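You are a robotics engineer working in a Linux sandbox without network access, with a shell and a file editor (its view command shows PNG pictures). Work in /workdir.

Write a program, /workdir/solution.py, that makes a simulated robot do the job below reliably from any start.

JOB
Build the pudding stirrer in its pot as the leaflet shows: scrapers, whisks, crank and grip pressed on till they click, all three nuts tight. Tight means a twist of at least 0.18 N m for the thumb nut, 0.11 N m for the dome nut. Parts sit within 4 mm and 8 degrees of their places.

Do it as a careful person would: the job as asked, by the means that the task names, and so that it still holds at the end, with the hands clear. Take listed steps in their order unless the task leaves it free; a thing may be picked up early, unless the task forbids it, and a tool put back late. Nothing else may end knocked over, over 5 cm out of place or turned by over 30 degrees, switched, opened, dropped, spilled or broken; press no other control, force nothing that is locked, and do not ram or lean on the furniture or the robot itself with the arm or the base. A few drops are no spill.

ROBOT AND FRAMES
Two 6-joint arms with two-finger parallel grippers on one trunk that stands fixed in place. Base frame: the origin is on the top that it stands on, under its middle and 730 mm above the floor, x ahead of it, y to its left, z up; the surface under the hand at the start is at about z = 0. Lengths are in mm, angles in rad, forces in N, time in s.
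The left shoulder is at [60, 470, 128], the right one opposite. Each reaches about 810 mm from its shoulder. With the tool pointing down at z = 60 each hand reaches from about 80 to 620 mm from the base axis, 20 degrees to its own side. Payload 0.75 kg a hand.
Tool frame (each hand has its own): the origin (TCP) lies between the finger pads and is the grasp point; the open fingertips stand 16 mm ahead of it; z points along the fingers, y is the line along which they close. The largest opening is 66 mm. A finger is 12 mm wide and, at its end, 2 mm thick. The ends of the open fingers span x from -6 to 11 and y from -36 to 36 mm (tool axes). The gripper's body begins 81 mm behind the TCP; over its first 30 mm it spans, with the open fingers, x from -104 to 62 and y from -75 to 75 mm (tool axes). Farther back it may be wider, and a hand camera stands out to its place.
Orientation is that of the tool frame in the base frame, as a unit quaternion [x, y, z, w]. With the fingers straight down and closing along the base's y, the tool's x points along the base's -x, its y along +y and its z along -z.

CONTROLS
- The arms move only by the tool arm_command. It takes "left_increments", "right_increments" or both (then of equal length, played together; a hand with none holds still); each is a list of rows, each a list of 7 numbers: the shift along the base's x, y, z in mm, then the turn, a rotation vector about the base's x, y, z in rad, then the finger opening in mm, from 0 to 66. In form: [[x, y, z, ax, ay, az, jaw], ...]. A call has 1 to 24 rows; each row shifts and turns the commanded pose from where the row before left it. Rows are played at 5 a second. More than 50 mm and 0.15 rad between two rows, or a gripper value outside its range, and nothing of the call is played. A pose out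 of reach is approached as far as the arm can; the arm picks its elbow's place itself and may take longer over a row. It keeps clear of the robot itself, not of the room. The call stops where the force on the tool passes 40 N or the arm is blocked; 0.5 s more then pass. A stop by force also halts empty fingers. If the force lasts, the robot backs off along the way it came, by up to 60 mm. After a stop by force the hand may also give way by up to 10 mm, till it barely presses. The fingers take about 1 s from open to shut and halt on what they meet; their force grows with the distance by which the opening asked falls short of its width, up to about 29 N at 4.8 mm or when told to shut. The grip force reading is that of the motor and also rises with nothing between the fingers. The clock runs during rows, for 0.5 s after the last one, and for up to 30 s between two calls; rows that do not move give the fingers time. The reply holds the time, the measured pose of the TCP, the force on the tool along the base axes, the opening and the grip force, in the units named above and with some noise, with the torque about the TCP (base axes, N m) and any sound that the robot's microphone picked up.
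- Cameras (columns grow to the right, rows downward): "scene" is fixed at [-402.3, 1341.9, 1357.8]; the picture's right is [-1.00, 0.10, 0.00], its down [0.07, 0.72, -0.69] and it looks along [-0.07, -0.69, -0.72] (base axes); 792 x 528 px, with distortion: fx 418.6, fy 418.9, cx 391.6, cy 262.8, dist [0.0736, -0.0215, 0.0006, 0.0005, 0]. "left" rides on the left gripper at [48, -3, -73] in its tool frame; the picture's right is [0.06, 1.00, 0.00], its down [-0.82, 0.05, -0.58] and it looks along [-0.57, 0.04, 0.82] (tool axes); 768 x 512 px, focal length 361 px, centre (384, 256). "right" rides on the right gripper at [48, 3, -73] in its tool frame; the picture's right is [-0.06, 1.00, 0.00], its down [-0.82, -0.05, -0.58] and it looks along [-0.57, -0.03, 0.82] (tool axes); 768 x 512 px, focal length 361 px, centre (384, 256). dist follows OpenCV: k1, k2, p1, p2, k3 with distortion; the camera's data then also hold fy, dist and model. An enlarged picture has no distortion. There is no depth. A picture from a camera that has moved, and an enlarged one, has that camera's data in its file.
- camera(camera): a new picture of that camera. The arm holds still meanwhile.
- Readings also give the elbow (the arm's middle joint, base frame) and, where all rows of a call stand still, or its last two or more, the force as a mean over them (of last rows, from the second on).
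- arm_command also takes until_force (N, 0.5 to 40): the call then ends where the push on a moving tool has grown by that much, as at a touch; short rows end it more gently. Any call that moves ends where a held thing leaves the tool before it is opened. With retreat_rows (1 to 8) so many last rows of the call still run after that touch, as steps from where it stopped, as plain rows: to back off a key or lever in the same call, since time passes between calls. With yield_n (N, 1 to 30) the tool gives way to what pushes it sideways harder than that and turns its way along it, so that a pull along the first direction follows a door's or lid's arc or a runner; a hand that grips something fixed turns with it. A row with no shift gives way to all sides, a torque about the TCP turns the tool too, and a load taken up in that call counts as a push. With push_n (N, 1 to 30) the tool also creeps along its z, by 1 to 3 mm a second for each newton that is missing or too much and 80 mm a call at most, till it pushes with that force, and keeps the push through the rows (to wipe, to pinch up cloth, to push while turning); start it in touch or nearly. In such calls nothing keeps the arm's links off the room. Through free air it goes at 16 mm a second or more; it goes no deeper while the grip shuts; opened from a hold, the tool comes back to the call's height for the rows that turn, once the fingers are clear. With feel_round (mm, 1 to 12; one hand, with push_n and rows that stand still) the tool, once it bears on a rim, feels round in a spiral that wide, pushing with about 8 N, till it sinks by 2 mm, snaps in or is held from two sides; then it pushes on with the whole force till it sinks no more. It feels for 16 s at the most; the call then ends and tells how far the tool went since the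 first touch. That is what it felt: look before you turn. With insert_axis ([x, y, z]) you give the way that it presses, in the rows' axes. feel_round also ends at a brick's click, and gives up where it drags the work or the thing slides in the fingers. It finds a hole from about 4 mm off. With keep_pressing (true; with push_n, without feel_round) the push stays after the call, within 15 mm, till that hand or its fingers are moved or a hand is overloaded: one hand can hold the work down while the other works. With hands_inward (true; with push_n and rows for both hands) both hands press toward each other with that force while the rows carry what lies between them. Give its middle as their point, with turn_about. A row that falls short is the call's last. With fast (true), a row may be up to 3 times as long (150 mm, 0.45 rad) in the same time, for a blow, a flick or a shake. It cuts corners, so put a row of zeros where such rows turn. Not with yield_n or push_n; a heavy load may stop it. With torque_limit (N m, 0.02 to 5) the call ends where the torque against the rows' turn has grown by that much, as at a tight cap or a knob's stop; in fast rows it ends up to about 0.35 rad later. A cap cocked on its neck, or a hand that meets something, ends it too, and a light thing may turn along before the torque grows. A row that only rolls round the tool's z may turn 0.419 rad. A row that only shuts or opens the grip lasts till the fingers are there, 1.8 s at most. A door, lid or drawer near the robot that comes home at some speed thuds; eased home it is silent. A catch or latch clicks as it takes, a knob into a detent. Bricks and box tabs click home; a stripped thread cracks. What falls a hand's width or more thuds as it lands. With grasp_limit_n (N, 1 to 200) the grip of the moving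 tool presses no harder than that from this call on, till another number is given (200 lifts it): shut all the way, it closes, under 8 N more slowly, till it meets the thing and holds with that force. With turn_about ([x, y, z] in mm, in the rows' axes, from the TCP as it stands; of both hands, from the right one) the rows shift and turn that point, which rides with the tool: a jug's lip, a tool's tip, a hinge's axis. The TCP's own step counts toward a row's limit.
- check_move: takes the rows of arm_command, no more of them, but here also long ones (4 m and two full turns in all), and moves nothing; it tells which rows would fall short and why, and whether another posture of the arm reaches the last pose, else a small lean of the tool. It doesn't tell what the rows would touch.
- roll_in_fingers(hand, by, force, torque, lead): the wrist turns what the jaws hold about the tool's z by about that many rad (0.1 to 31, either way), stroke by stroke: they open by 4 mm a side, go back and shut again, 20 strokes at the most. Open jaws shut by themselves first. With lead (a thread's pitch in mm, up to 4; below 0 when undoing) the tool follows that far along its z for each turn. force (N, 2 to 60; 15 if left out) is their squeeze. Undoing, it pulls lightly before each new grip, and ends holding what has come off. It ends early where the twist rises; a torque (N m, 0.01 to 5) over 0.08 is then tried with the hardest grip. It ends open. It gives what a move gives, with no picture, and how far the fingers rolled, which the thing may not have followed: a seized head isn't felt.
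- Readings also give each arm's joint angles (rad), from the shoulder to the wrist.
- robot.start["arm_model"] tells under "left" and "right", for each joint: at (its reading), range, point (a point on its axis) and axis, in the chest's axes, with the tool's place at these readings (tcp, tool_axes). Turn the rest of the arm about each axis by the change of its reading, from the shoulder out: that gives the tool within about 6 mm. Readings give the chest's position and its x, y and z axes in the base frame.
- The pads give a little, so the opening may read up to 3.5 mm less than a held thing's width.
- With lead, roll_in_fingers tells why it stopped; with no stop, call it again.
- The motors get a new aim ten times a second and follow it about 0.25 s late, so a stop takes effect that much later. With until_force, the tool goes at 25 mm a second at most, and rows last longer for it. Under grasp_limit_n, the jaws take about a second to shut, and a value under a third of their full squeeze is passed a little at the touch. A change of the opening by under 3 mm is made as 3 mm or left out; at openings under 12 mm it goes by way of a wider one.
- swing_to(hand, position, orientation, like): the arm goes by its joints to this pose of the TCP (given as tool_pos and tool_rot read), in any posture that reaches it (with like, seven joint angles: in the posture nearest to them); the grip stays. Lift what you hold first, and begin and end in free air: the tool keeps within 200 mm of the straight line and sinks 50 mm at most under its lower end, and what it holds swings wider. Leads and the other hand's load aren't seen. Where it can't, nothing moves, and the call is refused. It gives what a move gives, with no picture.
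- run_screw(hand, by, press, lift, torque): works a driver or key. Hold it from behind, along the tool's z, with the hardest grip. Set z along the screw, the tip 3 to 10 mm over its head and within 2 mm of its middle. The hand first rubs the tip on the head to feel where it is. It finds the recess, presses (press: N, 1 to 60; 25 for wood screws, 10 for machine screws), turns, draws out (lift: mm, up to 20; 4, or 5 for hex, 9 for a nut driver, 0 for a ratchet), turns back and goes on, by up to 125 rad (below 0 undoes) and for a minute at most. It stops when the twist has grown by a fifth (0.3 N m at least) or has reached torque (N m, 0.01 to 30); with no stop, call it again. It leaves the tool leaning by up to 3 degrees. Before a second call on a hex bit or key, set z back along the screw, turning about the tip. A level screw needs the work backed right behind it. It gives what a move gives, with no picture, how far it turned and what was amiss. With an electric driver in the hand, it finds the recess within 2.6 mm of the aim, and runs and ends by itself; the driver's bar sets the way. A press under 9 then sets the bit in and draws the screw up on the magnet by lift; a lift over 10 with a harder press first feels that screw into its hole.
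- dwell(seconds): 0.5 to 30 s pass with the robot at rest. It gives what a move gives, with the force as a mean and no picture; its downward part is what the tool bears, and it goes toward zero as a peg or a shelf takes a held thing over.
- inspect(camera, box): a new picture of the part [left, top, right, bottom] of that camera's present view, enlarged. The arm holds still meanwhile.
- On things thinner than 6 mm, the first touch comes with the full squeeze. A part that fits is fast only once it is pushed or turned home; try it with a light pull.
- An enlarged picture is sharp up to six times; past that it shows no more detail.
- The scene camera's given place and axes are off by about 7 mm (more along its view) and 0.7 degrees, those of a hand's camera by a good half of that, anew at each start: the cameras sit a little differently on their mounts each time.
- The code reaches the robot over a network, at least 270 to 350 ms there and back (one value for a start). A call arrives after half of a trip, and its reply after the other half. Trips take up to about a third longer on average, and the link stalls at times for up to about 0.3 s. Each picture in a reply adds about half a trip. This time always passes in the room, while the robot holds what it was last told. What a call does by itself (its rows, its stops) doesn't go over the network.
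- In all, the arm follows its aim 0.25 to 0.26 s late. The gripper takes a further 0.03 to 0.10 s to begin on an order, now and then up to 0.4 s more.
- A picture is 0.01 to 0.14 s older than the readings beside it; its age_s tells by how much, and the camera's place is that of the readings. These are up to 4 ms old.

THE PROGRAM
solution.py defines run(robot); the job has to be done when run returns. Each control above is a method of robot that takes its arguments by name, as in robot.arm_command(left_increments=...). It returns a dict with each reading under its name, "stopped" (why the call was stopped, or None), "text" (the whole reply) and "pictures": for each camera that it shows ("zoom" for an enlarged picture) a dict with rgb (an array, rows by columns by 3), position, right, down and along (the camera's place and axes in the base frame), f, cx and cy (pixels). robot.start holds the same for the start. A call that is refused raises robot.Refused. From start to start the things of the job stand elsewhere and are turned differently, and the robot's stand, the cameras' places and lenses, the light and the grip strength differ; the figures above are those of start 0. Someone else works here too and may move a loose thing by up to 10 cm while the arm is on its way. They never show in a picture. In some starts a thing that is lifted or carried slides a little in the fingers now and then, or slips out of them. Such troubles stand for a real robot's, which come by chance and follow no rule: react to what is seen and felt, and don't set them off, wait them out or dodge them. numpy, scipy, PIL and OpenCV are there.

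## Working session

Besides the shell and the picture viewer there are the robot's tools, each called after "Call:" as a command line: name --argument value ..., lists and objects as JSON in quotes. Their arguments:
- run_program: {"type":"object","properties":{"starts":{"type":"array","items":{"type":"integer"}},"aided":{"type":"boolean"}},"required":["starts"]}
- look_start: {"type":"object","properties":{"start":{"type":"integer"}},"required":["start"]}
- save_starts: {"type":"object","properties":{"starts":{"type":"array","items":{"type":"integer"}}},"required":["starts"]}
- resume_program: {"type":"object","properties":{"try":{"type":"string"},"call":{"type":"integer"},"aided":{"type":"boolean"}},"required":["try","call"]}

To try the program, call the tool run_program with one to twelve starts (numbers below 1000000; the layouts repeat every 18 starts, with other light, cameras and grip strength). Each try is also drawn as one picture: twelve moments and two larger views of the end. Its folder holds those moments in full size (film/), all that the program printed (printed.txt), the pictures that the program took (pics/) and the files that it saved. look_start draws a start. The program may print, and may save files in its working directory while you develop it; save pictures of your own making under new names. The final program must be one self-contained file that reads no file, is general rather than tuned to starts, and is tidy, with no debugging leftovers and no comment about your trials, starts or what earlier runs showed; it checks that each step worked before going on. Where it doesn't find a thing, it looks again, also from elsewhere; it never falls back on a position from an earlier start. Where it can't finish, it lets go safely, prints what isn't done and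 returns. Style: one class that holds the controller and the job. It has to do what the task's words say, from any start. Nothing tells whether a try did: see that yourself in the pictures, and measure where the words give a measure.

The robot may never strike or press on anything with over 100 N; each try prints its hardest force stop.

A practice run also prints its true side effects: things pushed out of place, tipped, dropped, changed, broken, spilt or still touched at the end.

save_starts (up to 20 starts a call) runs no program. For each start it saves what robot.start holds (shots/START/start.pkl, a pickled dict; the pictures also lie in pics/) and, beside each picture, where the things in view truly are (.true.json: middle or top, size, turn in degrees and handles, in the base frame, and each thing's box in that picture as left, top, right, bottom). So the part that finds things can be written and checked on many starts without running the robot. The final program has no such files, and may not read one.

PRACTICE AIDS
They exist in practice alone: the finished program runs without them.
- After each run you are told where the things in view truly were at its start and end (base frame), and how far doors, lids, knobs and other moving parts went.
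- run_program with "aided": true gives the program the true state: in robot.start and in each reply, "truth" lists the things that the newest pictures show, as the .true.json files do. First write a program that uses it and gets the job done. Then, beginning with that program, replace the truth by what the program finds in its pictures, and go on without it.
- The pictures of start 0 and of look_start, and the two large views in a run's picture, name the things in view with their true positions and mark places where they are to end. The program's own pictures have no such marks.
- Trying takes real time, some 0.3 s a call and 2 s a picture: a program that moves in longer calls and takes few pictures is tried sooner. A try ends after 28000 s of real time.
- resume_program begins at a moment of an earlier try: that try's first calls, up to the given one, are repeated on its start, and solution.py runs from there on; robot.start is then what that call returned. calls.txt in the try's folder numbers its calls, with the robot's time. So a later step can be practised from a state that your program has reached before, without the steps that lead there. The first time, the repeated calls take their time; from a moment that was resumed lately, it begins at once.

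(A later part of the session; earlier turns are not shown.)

Call:
run_program --starts '[0,1,2,3,4,5,6,7,8]' --aided true

```text
start 0: the program ran to its end; ended at 183 s after 94 calls; force stops 0; side effects: none; picture: runs/035_start0/film.png
truly, at the start (base frame, mm): stirring pot middle [405.0, 119.0, 52.0], turned -88.0 degrees; stirrer paddle middle [435.0, 390.0, 71.0], turned -45.0 degrees; half lid middle [424.0, -177.0, 22.0], turned 0.0 degrees; half lid middle [494.0, -340.0, 21.0], turned 131.0 degrees; wooden bridge middle [370.0, -92.0, 24.0], turned 0.0 degrees; shaft bush middle [314.0, -388.0, 11.0], turned -147.0 degrees; pot scraper middle [240.0, 444.0, 17.0], turned -31.0 degrees; whisk cage middle [330.0, 410.0, 41.0], turned -90.0 degrees; thumb nut middle [330.0, 330.0, 17.0], turned -90.0 degrees; pot scraper middle [227.0, 253.0, 7.0], turned -103.0 degrees; whisk cage middle [295.0, 540.0, 27.0], turned -5.0 degrees; thumb nut middle [248.0, 306.0, 17.0], turned -25.0 degrees; stirrer crank middle [299.0, -190.0, 27.0], turned -90.0 degrees; dome nut middle [181.0, -313.0, 10.0], turned 26.0 degrees; wooden grip middle [379.0, -319.0, 22.0], turned 104.0 degrees; bridge board middle [369.0, -192.0, 9.0], turned -90.0 degrees
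truly, at the end (base frame, mm): stirring pot middle [405.0, 119.0, 52.0], turned -88.0 degrees; stirrer paddle middle [435.0, 390.0, 71.0], turned -45.0 degrees; half lid middle [424.0, -177.0, 22.0], turned 0.0 degrees; half lid middle [494.0, -340.0, 21.0], turned 131.0 degrees; wooden bridge middle [370.0, -92.0, 24.0], turned 0.0 degrees; shaft bush middle [314.0, -388.0, 11.0], turned -147.0 degrees; pot scraper middle [240.0, 444.0, 17.0], turned -31.0 degrees; whisk cage middle [330.0, 410.0, 41.0], turned -90.0 degrees; thumb nut middle [330.0, 330.0, 17.0], turned -90.0 degrees; pot scraper middle [227.0, 253.0, 7.0], turned -103.0 degrees; whisk cage middle [295.0, 540.0, 27.0], turned -5.0 degrees; thumb nut middle [248.0, 306.0, 17.0], turned -25.0 degrees; stirrer crank middle [299.0, -190.0, 27.0], turned -90.0 degrees; dome nut middle [181.0, -313.0, 10.0], turned 26.0 degrees; wooden grip middle [379.0, -319.0, 22.0], turned 104.0 degrees; paddle board middle [365.0, 410.0, 5.0], turned -90.0 degrees

start 1: the program ran to its end; ended at 186 s after 94 calls; force stops 0; side effects: none; picture: runs/035_start1/film.png
truly, at the start (base frame, mm): stirring pot middle [365.0, 115.0, 52.0], turned -90.0 degrees; stirrer paddle middle [435.0, 390.0, 71.0], turned -45.0 degrees; half lid middle [414.0, -162.0, 22.0], turned 1.0 degrees; half lid middle [449.0, -313.0, 22.0], turned -82.0 degrees; wooden bridge middle [357.0, -78.0, 24.0], turned 1.0 degrees; shaft bush middle [279.0, -368.0, 11.0], turned -145.0 degrees; pot scraper middle [252.0, 476.0, 17.0], turned -36.0 degrees; whisk cage middle [330.0, 410.0, 41.0], turned -90.0 degrees; thumb nut middle [291.0, 342.0, 17.0], turned 35.0 degrees; pot scraper middle [283.0,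 299.0, 17.0], turned 156.0 degrees; whisk cage middle [324.0, 563.0, 17.0], turned 31.0 degrees; thumb nut middle [160.0, 261.0, 7.0], turned -101.0 degrees; stirrer crank middle [289.0, -178.0, 27.0], turned -89.0 degrees; dome nut middle [169.0, -296.0, 10.0], turned 179.0 degrees; wooden grip middle [631.0, -236.0, 12.0], turned -21.0 degrees; bridge board middle [359.0, -178.0, 9.0], turned -89.0 degrees
truly, at the end (base frame, mm): stirring pot middle [365.0, 115.0, 52.0], turned -90.0 degrees; stirrer paddle middle [435.0, 390.0, 71.0], turned -45.0 degrees; half lid middle [414.0, -162.0, 22.0], turned 1.0 degrees; half lid middle [449.0, -313.0, 22.0], turned -82.0 degrees; wooden bridge middle [357.0, -78.0, 24.0], turned 1.0 degrees; shaft bush middle [279.0, -368.0, 11.0], turned -145.0 degrees; pot scraper middle [252.0, 476.0, 17.0], turned -36.0 degrees; whisk cage middle [330.0, 410.0, 41.0], turned -90.0 degrees; thumb nut middle [291.0, 342.0, 17.0], turned 35.0 degrees; pot scraper middle [283.0, 299.0, 17.0], turned 156.0 degrees; whisk cage middle [324.0, 563.0, 17.0], turned 31.0 degrees; thumb nut middle [160.0, 261.0, 7.0], turned -101.0 degrees; stirrer crank middle [289.0, -178.0, 27.0], turned -89.0 degrees; dome nut middle [169.0, -296.0, 10.0], turned 179.0 degrees; wooden grip middle [631.0, -236.0, 12.0], turned -21.0 degrees; paddle board middle [365.0, 410.0, 5.0], turned -90.0 degrees

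start 2: the program ran to its end; ended at 187 s after 95 calls; force stops 0; side effects: none; picture: runs/035_start2/film.png
truly, at the start (base frame, mm): stirring pot middle [365.0, -85.0, 52.0], turned -90.0 degrees; stirrer paddle middle [435.0, 190.0, 71.0], turned -45.0 degrees; half lid middle [420.0, -374.0, 22.0], turned 0.0 degrees; half lid middle [489.0, -479.0, 22.0], turned -174.0 degrees; wooden bridge middle [365.0, -290.0, 24.0], turned 0.0 degrees; shaft bush middle [360.0, -556.0, 11.0], turned -142.0 degrees; pot scraper middle [357.0, 384.0, 7.0], turned 65.0 degrees; whisk cage middle [330.0, 210.0, 41.0], turned -90.0 degrees; thumb nut middle [330.0, 130.0, 17.0], turned -90.0 degrees; pot scraper middle [226.0, 55.0, 12.0], turned 161.0 degrees; whisk cage middle [151.0, 116.0, 17.0], turned -34.0 degrees; stirrer crank middle [295.0, -388.0, 27.0], turned -90.0 degrees; dome nut middle [440.0, -560.0, 10.0], turned 76.0 degrees; wooden grip middle [243.0, -498.0, 23.0], turned 119.0 degrees; bridge board middle [365.0, -390.0, 9.0], turned -90.0 degrees; paddle board middle [365.0, 210.0, 5.0], turned -90.0 degrees
truly, at the end (base frame, mm): stirring pot middle [365.0, -85.0, 52.0], turned -90.0 degrees; stirrer paddle middle [435.0, 190.0, 71.0], turned -45.0 degrees; half lid middle [420.0, -374.0, 22.0], turned 0.0 degrees; half lid middle [489.0, -479.0, 22.0], turned -174.0 degrees; wooden bridge middle [365.0, -290.0, 24.0], turned 0.0 degrees; shaft bush middle [360.0, -556.0, 11.0], turned -142.0 degrees; pot scraper middle [357.0, 384.0, 7.0], turned 65.0 degrees; thumb nut middle [330.0, 130.0, 17.0], turned -90.0 degrees; pot scraper middle [226.0, 55.0, 12.0], turned 161.0 degrees; whisk cage middle [151.0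, 116.0, 17.0], turned -34.0 degrees; stirrer crank middle [295.0, -388.0, 27.0], turned -90.0 degrees; dome nut middle [440.0, -560.0, 10.0], turned 76.0 degrees; wooden grip middle [243.0, -498.0, 23.0], turned 119.0 degrees; bridge board middle [365.0, -390.0, 9.0], turned -90.0 degrees; paddle board middle [365.0, 210.0, 5.0], turned -90.0 degrees

start 3: the program ran to its end; ended at 189 s after 95 calls; force stops 0; side effects: none; picture: runs/035_start3/film.png
truly, at the start (base frame, mm): stirring pot middle [365.0, -35.0, 52.0], turned -90.0 degrees; stirrer paddle middle [435.0, 240.0, 71.0], turned -45.0 degrees; half lid middle [420.0, -324.0, 22.0], turned 0.0 degrees; half lid middle [420.0, -422.0, 22.0], turned 0.0 degrees; wooden bridge middle [365.0, -240.0, 24.0], turned 0.0 degrees; shaft bush middle [335.0, -528.0, 11.0], turned -107.0 degrees; pot scraper middle [493.0, 58.0, 7.0], turned 112.0 degrees; whisk cage middle [330.0, 260.0, 41.0], turned -90.0 degrees; thumb nut middle [330.0, 180.0, 17.0], turned -90.0 degrees; pot scraper middle [342.0, 400.0, 14.0], turned 167.0 degrees; whisk cage middle [175.0, 172.0, 17.0], turned -147.0 degrees; thumb nut middle [313.0, 438.0, 7.0], turned -9.0 degrees; stirrer crank middle [295.0, -338.0, 27.0], turned -90.0 degrees; dome nut middle [253.0, -287.0, 20.0], turned 145.0 degrees; wooden grip middle [420.0, -490.0, 18.0], turned -46.0 degrees; paddle board middle [365.0, 260.0, 5.0], turned -90.0 degrees
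truly, at the end (base frame, mm): stirring pot middle [365.0, -35.0, 52.0], turned -90.0 degrees; stirrer paddle middle [435.0, 240.0, 71.0], turned -45.0 degrees; half lid middle [420.0, -324.0, 22.0], turned 0.0 degrees; half lid middle [420.0, -422.0, 22.0], turned 0.0 degrees; wooden bridge middle [365.0, -240.0, 24.0], turned 0.0 degrees; shaft bush middle [335.0, -528.0, 11.0], turned -107.0 degrees; pot scraper middle [493.0, 58.0, 7.0], turned 112.0 degrees; whisk cage middle [330.0, 260.0, 41.0], turned -90.0 degrees; thumb nut middle [330.0, 180.0, 17.0], turned -90.0 degrees; pot scraper middle [342.0, 400.0, 14.0], turned 167.0 degrees; whisk cage middle [175.0, 172.0, 17.0], turned -147.0 degrees; thumb nut middle [313.0, 438.0, 7.0], turned -9.0 degrees; stirrer crank middle [295.0, -338.0, 27.0], turned -90.0 degrees; dome nut middle [253.0, -287.0, 20.0], turned 145.0 degrees; wooden grip middle [420.0, -490.0, 18.0], turned -46.0 degrees; bridge board middle [365.0, -340.0, 9.0], turned -90.0 degrees

start 4: the program ran to its end; ended at 182 s after 94 calls; force stops 0; side effects: none; picture: runs/035_start4/film.png
truly, at the start (base frame, mm): stirring pot middle [365.0, 15.0, 52.0], turned -90.0 degrees; stirrer paddle middle [435.0, 290.0, 71.0], turned -45.0 degrees; half lid middle [418.0, -277.0, 22.0], turned 1.0 degrees; half lid middle [409.0, -420.0, 22.0], turned -36.0 degrees; wooden bridge middle [363.0, -194.0, 24.0], turned 1.0 degrees; shaft bush middle [283.0, -473.0, 11.0], turned 106.0 degrees; pot scraper middle [257.0, 437.0, 17.0], turned -4.0 degrees; whisk cage middle [290.0, 349.0, 27.0], turned 33.0 degrees; thumb nut middle [330.0, 230.0, 17.0], turned -90.0 degrees; pot scraper middle [210.0, 171.0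, 14.0], turned 178.0 degrees; whisk cage middle [314.0, 475.0, 17.0], turned 62.0 degrees; thumb nut middle [151.0, 200.0, 7.0], turned -124.0 degrees; stirrer crank middle [294.0, -292.0, 27.0], turned -89.0 degrees; dome nut middle [173.0, -413.0, 10.0], turned -164.0 degrees; wooden grip middle [115.0, -254.0, 12.0], turned -160.0 degrees; bridge board middle [364.0, -294.0, 9.0], turned -89.0 degrees
truly, at the end (base frame, mm): stirring pot middle [365.0, 15.0, 52.0], turned -90.0 degrees; stirrer paddle middle [435.0, 290.0, 71.0], turned -45.0 degrees; half lid middle [418.0, -277.0, 22.0], turned 1.0 degrees; half lid middle [409.0, -420.0, 22.0], turned -36.0 degrees; wooden bridge middle [363.0, -194.0, 24.0], turned 1.0 degrees; shaft bush middle [283.0, -473.0, 11.0], turned 106.0 degrees; pot scraper middle [257.0, 437.0, 17.0], turned -4.0 degrees; whisk cage middle [290.0, 349.0, 27.0], turned 33.0 degrees; thumb nut middle [330.0, 230.0, 17.0], turned -90.0 degrees; pot scraper middle [210.0, 171.0, 14.0], turned 178.0 degrees; whisk cage middle [314.0, 475.0, 17.0], turned 62.0 degrees; thumb nut middle [151.0, 200.0, 7.0], turned -124.0 degrees; stirrer crank middle [294.0, -292.0, 27.0], turned -89.0 degrees; dome nut middle [173.0, -413.0, 10.0], turned -164.0 degrees; wooden grip middle [115.0, -254.0, 12.0], turned -160.0 degrees; paddle board middle [365.0, 310.0, 5.0], turned -90.0 degrees

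start 5: the program ran to its end; ended at 191 s after 96 calls; force stops 0; side effects: none; picture: runs/035_start5/film.png
truly, at the start (base frame, mm): stirring pot middle [371.0, -86.0, 52.0], turned -90.0 degrees; stirrer paddle middle [435.0, 190.0, 71.0], turned -45.0 degrees; half lid middle [420.0, -374.0, 22.0], turned 0.0 degrees; half lid middle [477.0, -554.0, 19.0], turned -14.0 degrees; wooden bridge middle [365.0, -290.0, 24.0], turned 0.0 degrees; shaft bush middle [355.0, -471.0, 21.0], turned 11.0 degrees; pot scraper middle [245.0, 211.0, 17.0], turned 42.0 degrees; whisk cage middle [330.0, 210.0, 41.0], turned -90.0 degrees; thumb nut middle [330.0, 130.0, 17.0], turned -90.0 degrees; pot scraper middle [227.0, 92.0, 17.0], turned -44.0 degrees; whisk cage middle [264.0, 372.0, 16.0], turned 169.0 degrees; thumb nut middle [486.0, -67.0, 7.0], turned -3.0 degrees; stirrer crank middle [295.0, -388.0, 27.0], turned -90.0 degrees; dome nut middle [329.0, -559.0, 10.0], turned -76.0 degrees; wooden grip middle [294.0, -568.0, 12.0], turned -86.0 degrees; bridge board middle [365.0, -390.0, 9.0], turned -90.0 degrees
truly, at the end (base frame, mm): stirring pot middle [371.0, -86.0, 52.0], turned -90.0 degrees; stirrer paddle middle [435.0, 190.0, 71.0], turned -45.0 degrees; half lid middle [420.0, -374.0, 22.0], turned 0.0 degrees; half lid middle [477.0, -554.0, 19.0], turned -14.0 degrees; wooden bridge middle [365.0, -290.0, 24.0], turned 0.0 degrees; shaft bush middle [355.0, -471.0, 21.0], turned 11.0 degrees; pot scraper middle [245.0, 211.0, 17.0], turned 42.0 degrees; whisk cage middle [330.0, 210.0, 41.0], turned -90.0 degrees; thumb nut middle [330.0, 130.0, 17.0], turned -90.0 degrees; pot scraper middle [227.0, 92.0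, 17.0], turned -44.0 degrees; whisk cage middle [264.0, 372.0, 16.0], turned 169.0 degrees; thumb nut middle [486.0, -67.0, 7.0], turned -3.0 degrees; stirrer crank middle [295.0, -388.0, 27.0], turned -90.0 degrees; dome nut middle [329.0, -559.0, 10.0], turned -76.0 degrees; wooden grip middle [294.0, -568.0, 12.0], turned -86.0 degrees; bridge board middle [365.0, -390.0, 9.0], turned -90.0 degrees

start 6: the program ran to its end; ended at 202 s after 95 calls; force stops 0; side effects: none; picture: runs/035_start6/film.png
truly, at the start (base frame, mm): stirring pot middle [389.0, -81.0, 52.0], turned -90.0 degrees; stirrer paddle middle [435.0, 190.0, 71.0], turned -45.0 degrees; half lid middle [411.0, -369.0, 22.0], turned 2.0 degrees; half lid middle [441.0, -508.0, 22.0], turned -147.0 degrees; wooden bridge middle [353.0, -286.0, 24.0], turned 2.0 degrees; shaft bush middle [320.0, -582.0, 11.0], turned 157.0 degrees; pot scraper middle [318.0, 350.0, 13.0], turned 90.0 degrees; whisk cage middle [330.0, 210.0, 41.0], turned -90.0 degrees; thumb nut middle [330.0, 130.0, 17.0], turned -90.0 degrees; pot scraper middle [230.0, 125.0, 17.0], turned -44.0 degrees; thumb nut middle [259.0, 339.0, 17.0], turned 56.0 degrees; stirrer crank middle [286.0, -387.0, 27.0], turned -88.0 degrees; dome nut middle [187.0, -309.0, 15.0], turned 140.0 degrees; wooden grip middle [275.0, -548.0, 12.0], turned -60.0 degrees; paddle board middle [365.0, 210.0, 5.0], turned -90.0 degrees; stirrer leaflet middle [637.0, -85.0, 133.0], turned -90.0 degrees
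truly, at the end (base frame, mm): stirring pot middle [389.0, -81.0, 52.0], turned -90.0 degrees; stirrer paddle middle [435.0, 190.0, 71.0], turned -45.0 degrees; half lid middle [411.0, -369.0, 22.0], turned 2.0 degrees; half lid middle [441.0, -508.0, 22.0], turned -147.0 degrees; wooden bridge middle [353.0, -286.0, 24.0], turned 2.0 degrees; shaft bush middle [320.0, -582.0, 11.0], turned 157.0 degrees; pot scraper middle [318.0, 350.0, 13.0], turned 90.0 degrees; whisk cage middle [330.0, 210.0, 41.0], turned -90.0 degrees; thumb nut middle [330.0, 130.0, 17.0], turned -90.0 degrees; pot scraper middle [230.0, 125.0, 17.0], turned -44.0 degrees; whisk cage middle [259.0, 285.0, 27.0], turned -24.0 degrees; stirrer crank middle [286.0, -387.0, 27.0], turned -88.0 degrees; dome nut middle [187.0, -309.0, 15.0], turned 140.0 degrees; wooden grip middle [275.0, -548.0, 12.0], turned -60.0 degrees; bridge board middle [356.0, -386.0, 9.0], turned -88.0 degrees; paddle board middle [365.0, 210.0, 5.0], turned -90.0 degrees

start 7: the program ran to its end; ended at 192 s after 95 calls; force stops 0; side effects: none; picture: runs/035_start7/film.png
truly, at the start (base frame, mm): stirring pot middle [381.0, 106.0, 52.0], turned -88.0 degrees; stirrer paddle middle [435.0, 390.0, 71.0], turned -45.0 degrees; half lid middle [420.0, -174.0, 22.0], turned 0.0 degrees; half lid middle [420.0, -272.0, 22.0], turned 0.0 degrees; wooden bridge middle [365.0, -90.0, 24.0], turned 0.0 degrees; shaft bush middle [224.0, -322.0, 21.0], turned 170.0 degrees; pot scraper middle [167.0, 322.0, 7.0], turned -6.0 degrees; whisk cage middle [330.0, 410.0, 41.0], turned -90.0 degrees; thumb nut middle [330.0, 330.0, 17.0], turned -90.0 degrees; pot scraper middle [177.0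, 253.0, 7.0], turned 102.0 degrees; whisk cage middle [261.0, 532.0, 27.0], turned -163.0 degrees; thumb nut middle [206.0, 565.0, 7.0], turned 172.0 degrees; stirrer crank middle [295.0, -188.0, 27.0], turned -90.0 degrees; dome nut middle [377.0, -371.0, 10.0], turned 58.0 degrees; wooden grip middle [161.0, -113.0, 12.0], turned -122.0 degrees; bridge board middle [365.0, -190.0, 9.0], turned -90.0 degrees
truly, at the end (base frame, mm): stirring pot middle [381.0, 106.0, 52.0], turned -88.0 degrees; stirrer paddle middle [435.0, 390.0, 71.0], turned -45.0 degrees; half lid middle [420.0, -174.0, 22.0], turned 0.0 degrees; half lid middle [420.0, -272.0, 22.0], turned 0.0 degrees; wooden bridge middle [365.0, -90.0, 24.0], turned 0.0 degrees; shaft bush middle [224.0, -322.0, 21.0], turned 170.0 degrees; pot scraper middle [167.0, 322.0, 7.0], turned -6.0 degrees; whisk cage middle [330.0, 410.0, 41.0], turned -90.0 degrees; thumb nut middle [330.0, 330.0, 17.0], turned -90.0 degrees; pot scraper middle [177.0, 253.0, 7.0], turned 102.0 degrees; whisk cage middle [261.0, 532.0, 27.0], turned -163.0 degrees; thumb nut middle [206.0, 565.0, 7.0], turned 172.0 degrees; stirrer crank middle [295.0, -188.0, 27.0], turned -90.0 degrees; dome nut middle [377.0, -371.0, 10.0], turned 58.0 degrees; wooden grip middle [161.0, -113.0, 12.0], turned -122.0 degrees; paddle board middle [365.0, 410.0, 5.0], turned -90.0 degrees

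start 8: the program ran to its end; ended at 186 s after 95 calls; force stops 0; side effects: none; picture: runs/035_start8/film.png
truly, at the start (base frame, mm): stirring pot middle [395.0, -81.0, 52.0], turned -85.0 degrees; stirrer paddle middle [435.0, 190.0, 71.0], turned -45.0 degrees; half lid middle [420.0, -374.0, 22.0], turned 0.0 degrees; half lid middle [515.0, -477.0, 22.0], turned 16.0 degrees; wooden bridge middle [365.0, -290.0, 24.0], turned 0.0 degrees; shaft bush middle [327.0, -583.0, 11.0], turned -72.0 degrees; pot scraper middle [324.0, 369.0, 7.0], turned 109.0 degrees; whisk cage middle [281.0, 269.0, 27.0], turned -60.0 degrees; thumb nut middle [330.0, 130.0, 17.0], turned -90.0 degrees; pot scraper middle [271.0, 158.0, 17.0], turned -24.0 degrees; whisk cage middle [173.0, 327.0, 17.0], turned -150.0 degrees; thumb nut middle [194.0, 97.0, 7.0], turned -167.0 degrees; stirrer crank middle [295.0, -388.0, 27.0], turned -90.0 degrees; dome nut middle [183.0, -503.0, 10.0], turned 148.0 degrees; wooden grip middle [240.0, -501.0, 22.0], turned -112.0 degrees; bridge board middle [365.0, -390.0, 9.0], turned -90.0 degrees
truly, at the end (base frame, mm): stirring pot middle [395.0, -81.0, 52.0], turned -85.0 degrees; stirrer paddle middle [435.0, 190.0, 71.0], turned -45.0 degrees; half lid middle [420.0, -374.0, 22.0], turned 0.0 degrees; half lid middle [515.0, -477.0, 22.0], turned 16.0 degrees; wooden bridge middle [365.0, -290.0, 24.0], turned 0.0 degrees; shaft bush middle [327.0, -583.0, 11.0], turned -72.0 degrees; pot scraper middle [324.0, 369.0, 7.0], turned 109.0 degrees; thumb nut middle [330.0, 130.0, 17.0], turned -90.0 degrees; pot scraper middle [271.0, 158.0, 17.0], turned -24.0 degrees; thumb nut middle [194.0, 97.0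, 7.0], turned -167.0 degrees; stirrer crank middle [295.0, -388.0, 27.0], turned -90.0 degrees; dome nut middle [183.0, -503.0, 10.0], turned 148.0 degrees; wooden grip middle [240.0, -501.0, 22.0], turned -112.0 degrees; bridge board middle [365.0, -390.0, 9.0], turned -90.0 degrees; paddle board middle [365.0, 210.0, 5.0], turned -90.0 degrees
```

```bash
cd /workdir && cat src/65_handling.py src/90_job.py; cat dev/tools.py dev/off.py
```

```text
    # ------------------------------------------------------------ choosing grasps

    def effort(self, hand, *tools):
        """The worst strain over some tool poses; infinite if one is out of reach."""
        postures = [joints_for(self.arms[hand], tool) for tool in tools]
        return np.inf if any(joints is None for joints in postures) else max(map(strain, postures))

    def easiest(self, options, opening, others):
        """Of options (cost, hand, tool pose, ...), the cheapest once cramped room is counted in; or None."""
        best = None
        for cost, hand, tool, *rest in sorted(options, key=lambda option: option[0]):
            if cost >= (best[0] if best else np.inf):
                break
            room = self.room(hand, tool, others, opening, enough=10)
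            if room > -1 and cost + 0.15 * (10 - room) < (best[0] if best else np.inf):
                best = cost + 0.15 * (10 - room), hand, tool, *rest
        return best

    def easiest_of(self, tools, opening, others):
        """The hand and the tool pose that suit best for coming in along the fingers."""
        best = self.easiest([(self.effort(hand, tool, tool @ shift(z=-45)), hand, tool)
                             for hand, tool in product(HANDS, tools)], opening, others)
        if best is None:
            raise Trouble(f"no hand gets to {np.round(tools[0][:3, 3])}")
        return best[1:]

    def best_seat(self, hand, part, hold, job):
        """The cost of fitting a part with this hold, and the seat on its base that costs least."""
        sizes = KINDS[part.kind]
        seats = job.seats if angle_between(hold[:3, 2], -Z) < 0.65 else []
        tools = [(job.base.place @ seat @ inverse(hold), seat) for seat in seats]
        best = self.easiest([(self.effort(hand, tool, shift(z=sizes.clear) @ tool), hand, tool, seat)
                             for tool, seat in tools], sizes.width + 8, self.obstacles(part))
        return (best[0], best[3]) if best else (np.inf, None)

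    def choose_grasp(self, part, job):
        """The hand, tool pose and opening to take a part with; best is a hold that also serves to fit it."""
        kind, found = part.kind, []
        for way, pitch in product(("top", "side", "bottom"), PITCHES):
            for grasp in holds(kind, way, pitch):
                tool = part.place @ grasp
                lean = angle_between(tool[:3, 2], -Z)
                for hand in HANDS if lean < 0.75 else ():
                    cost = self.effort(hand, tool, shift(z=30) @ tool @ shift(z=-15)) + lean + 4 * abs(pitch)
                    if cost < np.inf:
                        found.append((cost, hand, tool))
        others, best = self.obstacles(part), (np.inf, None, None, None)
        for cost, hand, tool in sorted(found, key=lambda item: item[0])[:160]:
            if cost >= best[0]:
                break
            span = span_between(kind, inverse(tool) @ part.place)
            sunk = 2.0 - min(self.room(hand, tool, self.supports, opening, enough=2) for opening in (span, span + 20))
            tool = tool @ shift(z=-np.clip(sunk, 0, 4))
            rooms = {opening: min(self.room(hand, tool @ shift(z=-back), others, opening, enough=8) for back in (0, 20, 45))
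                     for opening in (span + 20, span + 10)}
            opening = max(rooms, key=lambda each: rooms[each] + 0.1 * each)
            cost += 0.3 * (8 - rooms[opening]) + 3 * max(-rooms[opening], 0) + max(sunk - 1, 0) + 3 * max(sunk - 4, 0)
            if job and cost < best[0]:
                cost += min(self.best_seat(hand, part, inverse(tool) @ part.place, job)[0], 6)
            if cost < best[0]:
                best = cost, hand, tool, opening
        if best[1] is None:
            raise Trouble(f"no hand can take the {kind} where it lies")
        return best[1:]

    # ------------------------------------------------------------ taking, passing and putting down

    def close_in(self, hand, tool):
        """Come in along the open fingers, and shut them."""
        self.move(hand, tool @ shift(z=-12), step=15)
        self.settle(hand, tool, PAD, across=1.1, height=1.1)
        self.set_jaw(hand, 0.0)

    def take_hold(self, hand, part):
        """Check that the shut fingers have a part between them, and keep how it sits."""
        arm = self.arms[hand]
        hold = squeezed(part.kind, inverse(self.tool(hand)) @ part.place)
        if not span_between(part.kind, hold, 13) - 6 < arm.width + PAD_GIVE < span_between(part.kind, hold) + 4:
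            raise Trouble(f"the fingers have not got hold of the {part.kind}")
        arm.held, arm.hold = part, hold

    def let_go(self, hand, extra=10.0, back=45.0):
        """Open the fingers a little and draw them off."""
        arm, tool = self.arms[hand], self.tool(hand)
        if arm.held:
            arm.held.place, arm.held = tool @ arm.hold, None
        self.set_jaw(hand, arm.width + extra)
        backs = [far for far in (back, back / 2, back / 4) if self.reaches(hand, tool @ shift(z=-far))]
        self.move(hand, tool @ shift(z=-max(backs, default=0)), step=10)

    def pick(self, part, job=None):
        """Take up a part; tells with which hand."""
        self.locate(part)
        hand, tool, opening = self.choose_grasp(part, job)
        self.park(OTHER[hand])
        self.arms[hand].jaw = opening
        self.arrive(hand, part, tool @ shift(z=-45))
        self.close_in(hand, tool)
        self.take_hold(hand, part)
        self.move(hand, shift(z=30) @ tool @ shift(z=-15), step=10, rest=1)
        self.measure_held(hand)
        return hand

    def plan_hand_over(self, giver, job):
        """The giver's pose, and the other hand's hold and opening, for taking a part from its top."""
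        taker, arm = OTHER[giver], self.arms[giver]
        part, others, grasps, found = arm.held, self.obstacles(), [], []
        opening = KINDS[part.kind].width + 18
        giving = [(fingers(round(arm.width)), inverse(arm.hold)), (HOUSING, inverse(arm.hold))]
        for pitch in PITCHES:
            options = holds(part.kind, "top", pitch)
            cost = 4 * abs(pitch) + min(self.best_seat(taker, part, inverse(options[0]), job)[0], 6)
            rooms = [self.room(taker, grasp, giving, opening, enough=9) for grasp in options]
            grasps += [(cost + 0.4 * (9 - room), grasp) for room, grasp in zip(rooms, options) if room > 0]
        grasps = sorted(grasps, key=lambda item: item[0])[:16]
        for (x, z), yaw, lean, roll in product(((360, 190), (350, 240), (290, 300)), (0, 0.5, -0.5, 1, -1),
                                               (0.3, 0.6, 0.9, 1.2, 1.5), range(12)):
            tool = tool_pose((x, 0, z), yaw - arm.side * np.pi / 2, lean) @ turn(roll * np.pi / 6 * Z)
            top = (tool @ arm.hold)[:3, 2]
            cost = self.effort(giver, tool, tool @ shift(z=-60)) if top[2] > -0.1 and top[1] * arm.side < 0 else np.inf
            for extra, grasp in grasps if cost < 3 else ():
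                goal = tool @ arm.hold @ grasp
                found.append((cost + extra - 0.3 * top[2] + z / 300 + self.effort(taker, goal, goal @ shift(z=-60)),
                              tool, grasp))
        for cost, tool, grasp in sorted(found, key=lambda item: item[0])[:400]:
            giving = joints_for(arm, tool)
            taking = [joints_for(self.arms[taker], tool @ arm.hold @ grasp @ shift(z=-back)) for back in (0, 55)]
            if (cost < np.inf and self.is_free(giver, giving, others, 30) and self.is_free(taker, taking[0], others, 25)
                    and self.is_free(taker, taking[1], others + self.arm_bulk(giver, giving), 14)):
                return tool, grasp, opening
        raise Trouble(f"the {part.kind} cannot be passed on")

    def hand_over(self, giver, job):
        """Pass a part to the other hand, which takes it from its top; tells that hand."""
        taker, arm = OTHER[giver], self.arms[giver]
        part = arm.held
        self.park(taker)
        tool, grasp, self.arms[taker].jaw = self.plan_hand_over(giver, job)
        self.travel(giver, tool, rest=3)
        self.measure_held(giver)
        self.travel(taker, part.place @ grasp @ shift(z=-55), rest=2, alone=False)
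        self.measure_held(giver, taker)
        self.close_in(taker, part.place @ grasp)
        self.take_hold(taker, part)
        self.let_go(giver, 24, 60)
        self.measure_held(taker, giver)
        self.park(giver)
        return taker

    def gap(self, hand, seat):
        """How far the held part is over a seat, by the hand's readings."""
        return (self.tool(hand) @ self.arms[hand].hold - seat)[2, 3]

    def lower(self, hand, seat, beyond=2.0):
        """Lower the held part toward a seat until it bears; tells how far over the seat it is then."""
        gap = self.gap(hand, seat)
        for _ in range(5):
            self.move(hand, shift(z=-beyond) @ seat @ inverse(self.arms[hand].hold), step=4, until_force=8)
            before, gap = gap, self.gap(hand, seat)
            if not self.reply["stopped"] or gap > before - 1.5:
                break
        return gap

    def floor(self, points):
        """The height of the table or board under points."""
        points = np.c_[np.reshape(points, (-1, 3))[:, :2], np.full(np.size(points) // 3, 2.0)]
        return np.max([np.where(depth_inside(body, apply(inverse(place), points)) > 0, body.high[2], 0.0)
                       for body, place in self.supports], axis=0)

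    def set_down(self, hand, taker, keep_off=()):
        """Put the held part on a free level spot, where some hand can easily take it again."""
        arm = self.arms[hand]
        body, others, found = BULKS[arm.held.kind], [*self.obstacles(), *keep_off], []
        resting = tool_pose((0, 0, 0), 0) @ arm.hold
        axis = resting[:3, 2]
        resting = swing(axis, axis * ((0, 0, 1) if abs(axis[2]) > 0.7 else (1, 1, 0))) @ resting
        resting = shift(*-apply(resting, body.middle)[:2], -apply(resting, body.corners)[:, 2].min()) @ resting
        for x, y in product(range(130, 471, 20), range(-400, 401, 25)):
            heights = self.floor(circle(body.radius + 10, 0, (x, y)))
            reach = self.effort(taker, *[tool_pose((x, y, z), -self.arms[taker].side * 1.2) for z in (20, 110)])
            for k in range(8) if np.ptp(heights) < 1 else ():
                spot = shift(x, y, heights[0]) @ turn(k * np.pi / 4 * Z) @ resting
                tool = spot @ inverse(arm.hold)
                found.append((min(reach, 9) + self.effort(hand, tool, shift(z=45) @ tool)
                              + norm((tool - self.tool(hand))[:2, 3]) / 400, spot, tool))
        for cost, spot, tool in sorted(found, key=lambda item: item[0]):
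            if cost < np.inf and clearance(body, spot, others, 40) >= 40 and self.room(hand, tool, others, OPEN) >= 20:
                self.travel(hand, shift(z=45) @ tool)
                self.move(hand, shift(z=10) @ tool, step=12)
                self.lower(hand, spot, 6.0)
                return self.let_go(hand, 16)
        raise Trouble(f"there is no free spot for the {arm.held.kind}")

    def fetch(self, part, job):
        """Get a part into a hand that can fit it, by way of the other hand or the table; tells the hand and seat."""
        for _ in range(3):
            hand = next((hand for hand in HANDS if self.arms[hand].held is part), None) or self.pick(part, job)
            if angle_between(self.arms[hand].hold[:3, 2], -Z) > 0.75:
                hand = self.hand_over(hand, job)
            seat = self.best_seat(hand, part, self.arms[hand].hold, job)[1]
            if seat is not None:
                return hand, seat
            self.set_down(hand, min(HANDS, key=lambda each: min(
                norm((job.base.place @ seat - self.arms[each].base)[:2, 3]) for seat in job.seats)))
        raise Trouble(f"the {part.kind} cannot be got into a hold that serves")

    def draw_back(self, keep):
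        """After trouble, bring both hands up and away; unless they are to keep it, they put down what they hold."""
        for hand in sorted(HANDS, key=lambda each: bool(self.arms[each].held)):
            arm = self.arms[hand]
            for _ in range(3):
                try:
                    if arm.held and not arm.parked:
                        rises = [shift(z=rise) @ self.tool(hand) for rise in (70, 45, 20, 0)]
                        self.move(hand, next((tool for tool in rises if self.reaches(hand, tool)), rises[-1]), step=10)
                    elif not arm.parked:
                        self.let_go(hand, 10 if arm.jaw < 1 else 0)
                    if arm.held and not keep:
                        self.set_down(hand, hand)
                    self.park(hand)
                    break
                except (Trouble, self.robot.Refused) as trouble:
                    self.note(trouble)

    # ------------------------------------------------------------ the pot

    def pot_track(self, pot, goal):
        """The room that the pot takes on its way to a goal, and there with the hands at work over it."""
        way = goal - pot.place[:3, 3]
        return [(POT_ROOM, pose(share * way) @ pot.place) for share in np.linspace(0, 1, 6)]

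    def in_the_way(self, pot, goal):
        """The loose parts that the pot would touch on its way to a goal, or leave no room to take."""
        track = self.pot_track(pot, goal)
        return [part for part in self.parts if part is not pot and part.kind not in ("paddle", "bridge") and (
            clearance(BULKS[part.kind], part.place, track, 10) < 10
            or clearance(BULKS[part.kind], part.place, track[-1:], 26) < 26)]

    def plan_pot(self, pot):
        """The spot to draw the pot to, so that both hands can work over it."""
        found = []
        for x, y in product(range(175, 311, 15), range(-70, 71, 10)):
            cost = -x / 80
            for hand, arm in self.arms.items():
                yaw = heading((x, y) - arm.base[:2, 3])
                cost += min(self.effort(hand, tool_pose((x, y, 195), yaw)), 4)
                cost += min(self.effort(hand, tool_pose((x, y - TANG * arm.side, 135), yaw)), 4) * (hand == "right") / 2
            found.append((cost, np.array([x, y, pot.place[2, 3]])))
        best = (np.inf, None)
        for cost, goal in sorted(found, key=lambda item: item[0]):
            if cost < best[0] and all(clearance(body, place, self.supports[1:] + self.fixtures, 8) >= 8
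                                      for body, place in self.pot_track(pot, goal)):
                best = min(best, (cost + 1.2 * len(self.in_the_way(pot, goal)), goal), key=lambda item: item[0])
        if best[1] is None:
            raise Trouble("there is no spot for the pot within reach of both hands")
        return best[1]

    def clear_track(self, pot, goal):
        for part in self.in_the_way(pot, goal):
            hand = next((hand for hand in HANDS if self.arms[hand].held is part), None) or self.pick(part)
            self.set_down(hand, hand, self.pot_track(pot, goal))

    def draw_pot(self, pot, goal):
        """Pinch the pot's wall and slide it over the table to a goal."""
        for _ in range(4):
            self.locate(pot)
            way = (goal - pot.place[:3, 3]) * (1, 1, 0)
            if norm(way) < 9:
                return
            self.clear_track(pot, goal)
            along = heading(way) if norm(way) > 40 else np.pi
            wall = pot.place[:3, 3] + 83 * level(along) + 67 * Z
            tools = [tool_pose(wall, along + end * np.pi / 2, lean) @ pose(-PAD) for end in ENDS for lean in PITCHES]
            best = self.easiest([(self.effort(hand, tool, tool @ shift(z=-45), pose(way) @ tool), hand, tool)
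                                 for hand, tool in product(HANDS, tools)], 30, self.obstacles(pot))
            if best is None:
                raise Trouble("no hand can draw the pot")
            _, hand, tool = best
            self.park(OTHER[hand])
            self.arms[hand].jaw = 30
            self.arrive(hand, pot, tool @ shift(z=-45))
            self.close_in(hand, tool)
            start = self.tool(hand)
            for _ in range(2):
                self.move(hand, pose(way) @ tool, step=6)
            self.put(pot, shift(*(self.tool(hand) - start)[:2, 3]) @ pot.place)
            self.let_go(hand, 26)
        raise Trouble("the pot does not follow the hand")

    # ------------------------------------------------------------ the job

    def the(self, kind):
        return next(part for part in self.parts if part.kind == kind)

    def insist(self, step, *arguments):
        """Do a step; after trouble, draw back and do it again."""
        for attempt in range(ATTEMPTS):
            try:
                return step(*arguments)
            except (Trouble, self.robot.Refused) as trouble:
                self.note(trouble)
                self.draw_back(keep=attempt % 2 == 0)
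        raise Trouble("it went wrong too often")

    def fit(self, kind, base, seats, method, guide=None, loose=2.0):
        """Put a loose part of some kind on a free one of the seats on a base; the guide shows where that is."""
        middle = BODIES[kind].middle
        taken = [apply(part.seat, middle) for part in self.parts if part.kind == kind and part.base]
        seats = [seat for seat in seats if all(norm(apply(seat, middle) - spot) > 25 for spot in taken)]
        part = max((part for part in self.parts if part.kind == kind and not part.base), key=lambda each: each.place[2, 3])
        self.insist(self.put_on, part, SimpleNamespace(base=base, seats=seats, method=method, guide=guide or base, loose=loose))
        if kind in CLICKING and not self.clicked:
            self.insist(self.press_home, part)
        return part

    def steps(self):
        """The steps of the job in the leaflet's order, each with its name."""
        pot, paddle, bridge, crank, grip = map(self.the, ("pot", "paddle", "bridge", "crank", "grip"))
        tangs = turned("scraper", [shift(TANG * end, 0, 5) for end in ENDS])
        pins = turned("whisk", [shift(0, PIN * end, 5) for end in ENDS])
        studs = turned("thumb nut", [shift(STUD * end, 0, RIM + 12) for end in ENDS])
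        halves = [turn(angle * Z) @ shift(0, 1, 74.5) for angle in (0, np.pi)]
        yield "pot", lambda: self.insist(self.draw_pot, pot, self.plan_pot(pot))
        yield "paddle", lambda: self.fit("paddle", pot, [shift(z=4.5)], self.slide_on, loose=3.0)
        for _ in ENDS:
            yield "scraper", lambda: self.fit("scraper", paddle, tangs, self.clip_on, loose=14.0)
        for _ in ENDS:
            yield "whisk", lambda: self.fit("whisk", paddle, pins, self.clip_on, loose=11.0)
        yield "bridge", lambda: self.fit("bridge", pot, turned("bridge", [shift(z=RIM)]), self.slide_on)
        yield "bush", lambda: (self.insist(self.locate, paddle),
                               self.fit("bush", bridge, turned("bush", [shift(z=1)]), self.centre_shaft))
        for _ in ENDS:
            yield "thumb nut", lambda: self.insist(self.tighten_thumb_nut,
                                                   self.fit("thumb nut", pot, studs, self.thread_on, loose=10.0))
        yield "lid", lambda: (self.insist(self.locate, pot), self.insist(self.locate, paddle),
                              self.fit("lid", pot, halves, self.slide_on))
        yield "lid", lambda: self.fit("lid", pot, halves, self.slide_on)
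        yield "crank", lambda: self.fit("crank", paddle, [shift(z=97.2)], lambda *at: self.slide_on(*at, 4.5), pot, 5.0)
        yield "dome nut", lambda: self.insist(self.tighten_dome_nut, self.fit(
            "dome nut", crank, turned("dome nut", [shift(z=HUB)]), self.thread_on, loose=12.0))
        yield "grip", lambda: self.fit("grip", crank, turned("grip", [shift(CRANK_PIN, 0, 7.8)]), self.clip_on, loose=16.0)
        yield "crank's turn", lambda: self.insist(self.square_crank, pot, crank, grip)
import pickle, glob, numpy as np, cv2, json
from PIL import Image
from scipy.spatial.transform import Rotation as Rot
np.set_printoptions(precision=2,suppress=True,linewidth=180)
def load(run):
    L=[]
    with open(f'{run}/log.pkl','rb') as f:
        while True:
            try: L.append(pickle.load(f))
            except EOFError: break
    files=sorted([x for x in glob.glob(f'{run}/pics/*.png') if not x.split('/')[-1].startswith('000_')],key=lambda x:int(x.split('/')[-1].split('_')[0]))
    pics=[]
    k=max(len(files)-sum(len(l[2]['pictures']) for l in L if l[0]!='start'),0)
    for i,(n,kw,r,tag) in enumerate(L):
        if n=='start': 
            continue
        for c,p in r['pictures'].items():
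            p['file']=files[k]; k+=1; p['call']=i; p['tag']=tag; p['r']=r; p['hand']=kw.get('camera'); p['kind']=c
            pics.append(p)
    return L,pics
def rgb(p): return np.array(Image.open(p['file']).convert('RGB'))
def camT(p):
    R=np.stack([p['right'],p['down'],p['along']],1); U,_,V=np.linalg.svd(R)
    return U@V,np.array(p['position'],float)
def montage(ims,cols,out,size=None):
    ims=[Image.fromarray(m) if isinstance(m,np.ndarray) else m for m in ims]
    if size: ims=[m.resize(size,Image.LANCZOS) for m in ims]
    w,h=ims[0].size
    W=Image.new('RGB',(w*cols,h*((len(ims)+cols-1)//cols)))
    for i,m in enumerate(ims): W.paste(m,((i%cols)*w,(i//cols)*h))
    W.save(out)
from types import SimpleNamespace
def views(run):
    files=sorted([x for x in glob.glob(f'{run}/pics/*.png') if not x.split('/')[-1].startswith('000_')],key=lambda x:int(x.split('/')[-1].split('_')[0]))
    V=[]
    with open(f'{run}/views.pkl','rb') as f:
        while True:
            try: d=pickle.load(f)
            except EOFError: break
            V.append(View(**d))
    k=max(len(files)-V[-1].index-1,0) if V else 0
    for v in V: v.file=files[v.index+k] if v.index+k<len(files) else None
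    return V
class View(SimpleNamespace):
    @property
    def rgb(s):
        if '_rgb' not in vars(s): s._rgb=np.array(Image.open(s.file).convert('RGB'))
        return s._rgb
def ortho(v,plane,xr,yr,s=4,grid=10,gain=1,gamma=1):
    """picture on a plane (pose; x right, y down), with mm grid"""
    K=np.array([[v.f,0,v.centre[0]],[0,v.f,v.centre[1]],[0,0,1]])
    H=K@(np.linalg.inv(v.pose)@plane)[:3,[0,1,3]]@np.array([[1/s,0,xr[0]],[0,1/s,yr[0]],[0,0,1]])
    im=cv2.warpPerspective(v.rgb,H,(int((xr[1]-xr[0])*s),int((yr[1]-yr[0])*s)),flags=cv2.INTER_CUBIC|cv2.WARP_INVERSE_MAP)
    im=(np.clip(im/255*gain,0,1)**gamma*255).astype(np.uint8); o=im.copy()
    for x in range(int(np.ceil(xr[0]/grid))*grid,int(xr[1]),grid):
        u=int(round((x-xr[0])*s)); cv2.line(o,(u,0),(u,o.shape[0]),(0,255,255) if x else (255,0,0),1); cv2.putText(im,str(x),(u+1,10),0,.33,(255,255,0))
    for y in range(int(np.ceil(yr[0]/grid))*grid,int(yr[1]),grid):
        u=int(round((y-yr[0])*s)); cv2.line(o,(0,u),(o.shape[1],u),(0,255,255) if y else (255,0,0),1); cv2.putText(im,str(y),(1,u-1),0,.33,(255,255,0))
    return cv2.addWeighted(im,.75,o,.25,0)
"""offline helper: builds a controller at a moment of a run without a robot"""
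import sys,pickle,os,types
sys.path.insert(0,'/workdir/dev')
from tools import *
def module():
    m=types.ModuleType('sol'); sys.modules['sol']=m
    src=''.join(open(f).read() for f in sorted(glob.glob('/workdir/src/*.py')))+'\n\n'+open('/workdir/dev/devlog.py').read()
    open('/tmp/sol_off.py','w').write(src)
    exec(compile(src,'/tmp/sol_off.py','exec'),vars(m)); return m
class Fake:
    class Refused(Exception): pass
    def __init__(s,start): s.start=start
def at(run,ck,call=None,m=None):
    m=m or module(); L,_=load(run)
    b=m.StirrerBuilder(Fake(dict(L[0][2],pictures={h:dict(position=[0,0,0],right=[1,0,0],down=[0,1,0],along=[0,0,1]) for h in ('left','right')})))
    m.restore(b,pickle.load(open(f'{run}/ck_{ck}.pkl','rb')))
    if call:
        r=[l[2] for l in L[:call+1] if 'left_joint angles' in l[2]][-1]; b.take_readings(r)
    b.note=lambda *t:print(*t)
    return b,m,L
def layout(m,s):
    """uncalibrated controller with the true parts of a saved start"""
    st=pickle.load(open(f'/workdir/shots/{s}/start.pkl','rb')); b=m.StirrerBuilder(Fake(st))
    T=json.load(open(f'/workdir/shots/{s}/pics/000_scene.true.json'))['things']
    b.parts=[m.Part(m.NAMES[t['name']],m.true_guesses(t)[0]) for t in T if t['name'] in m.NAMES]
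    b.y0=b.the('paddle').place[1,3]-275
    n=np.array([.866,0,-.5]); a=m.unit(np.cross(n,m.Z)); b.plane=m.pose((637,b.y0,133),np.c_[a,np.cross(n,a),n]); m.true_fixtures(b)
    return b
```

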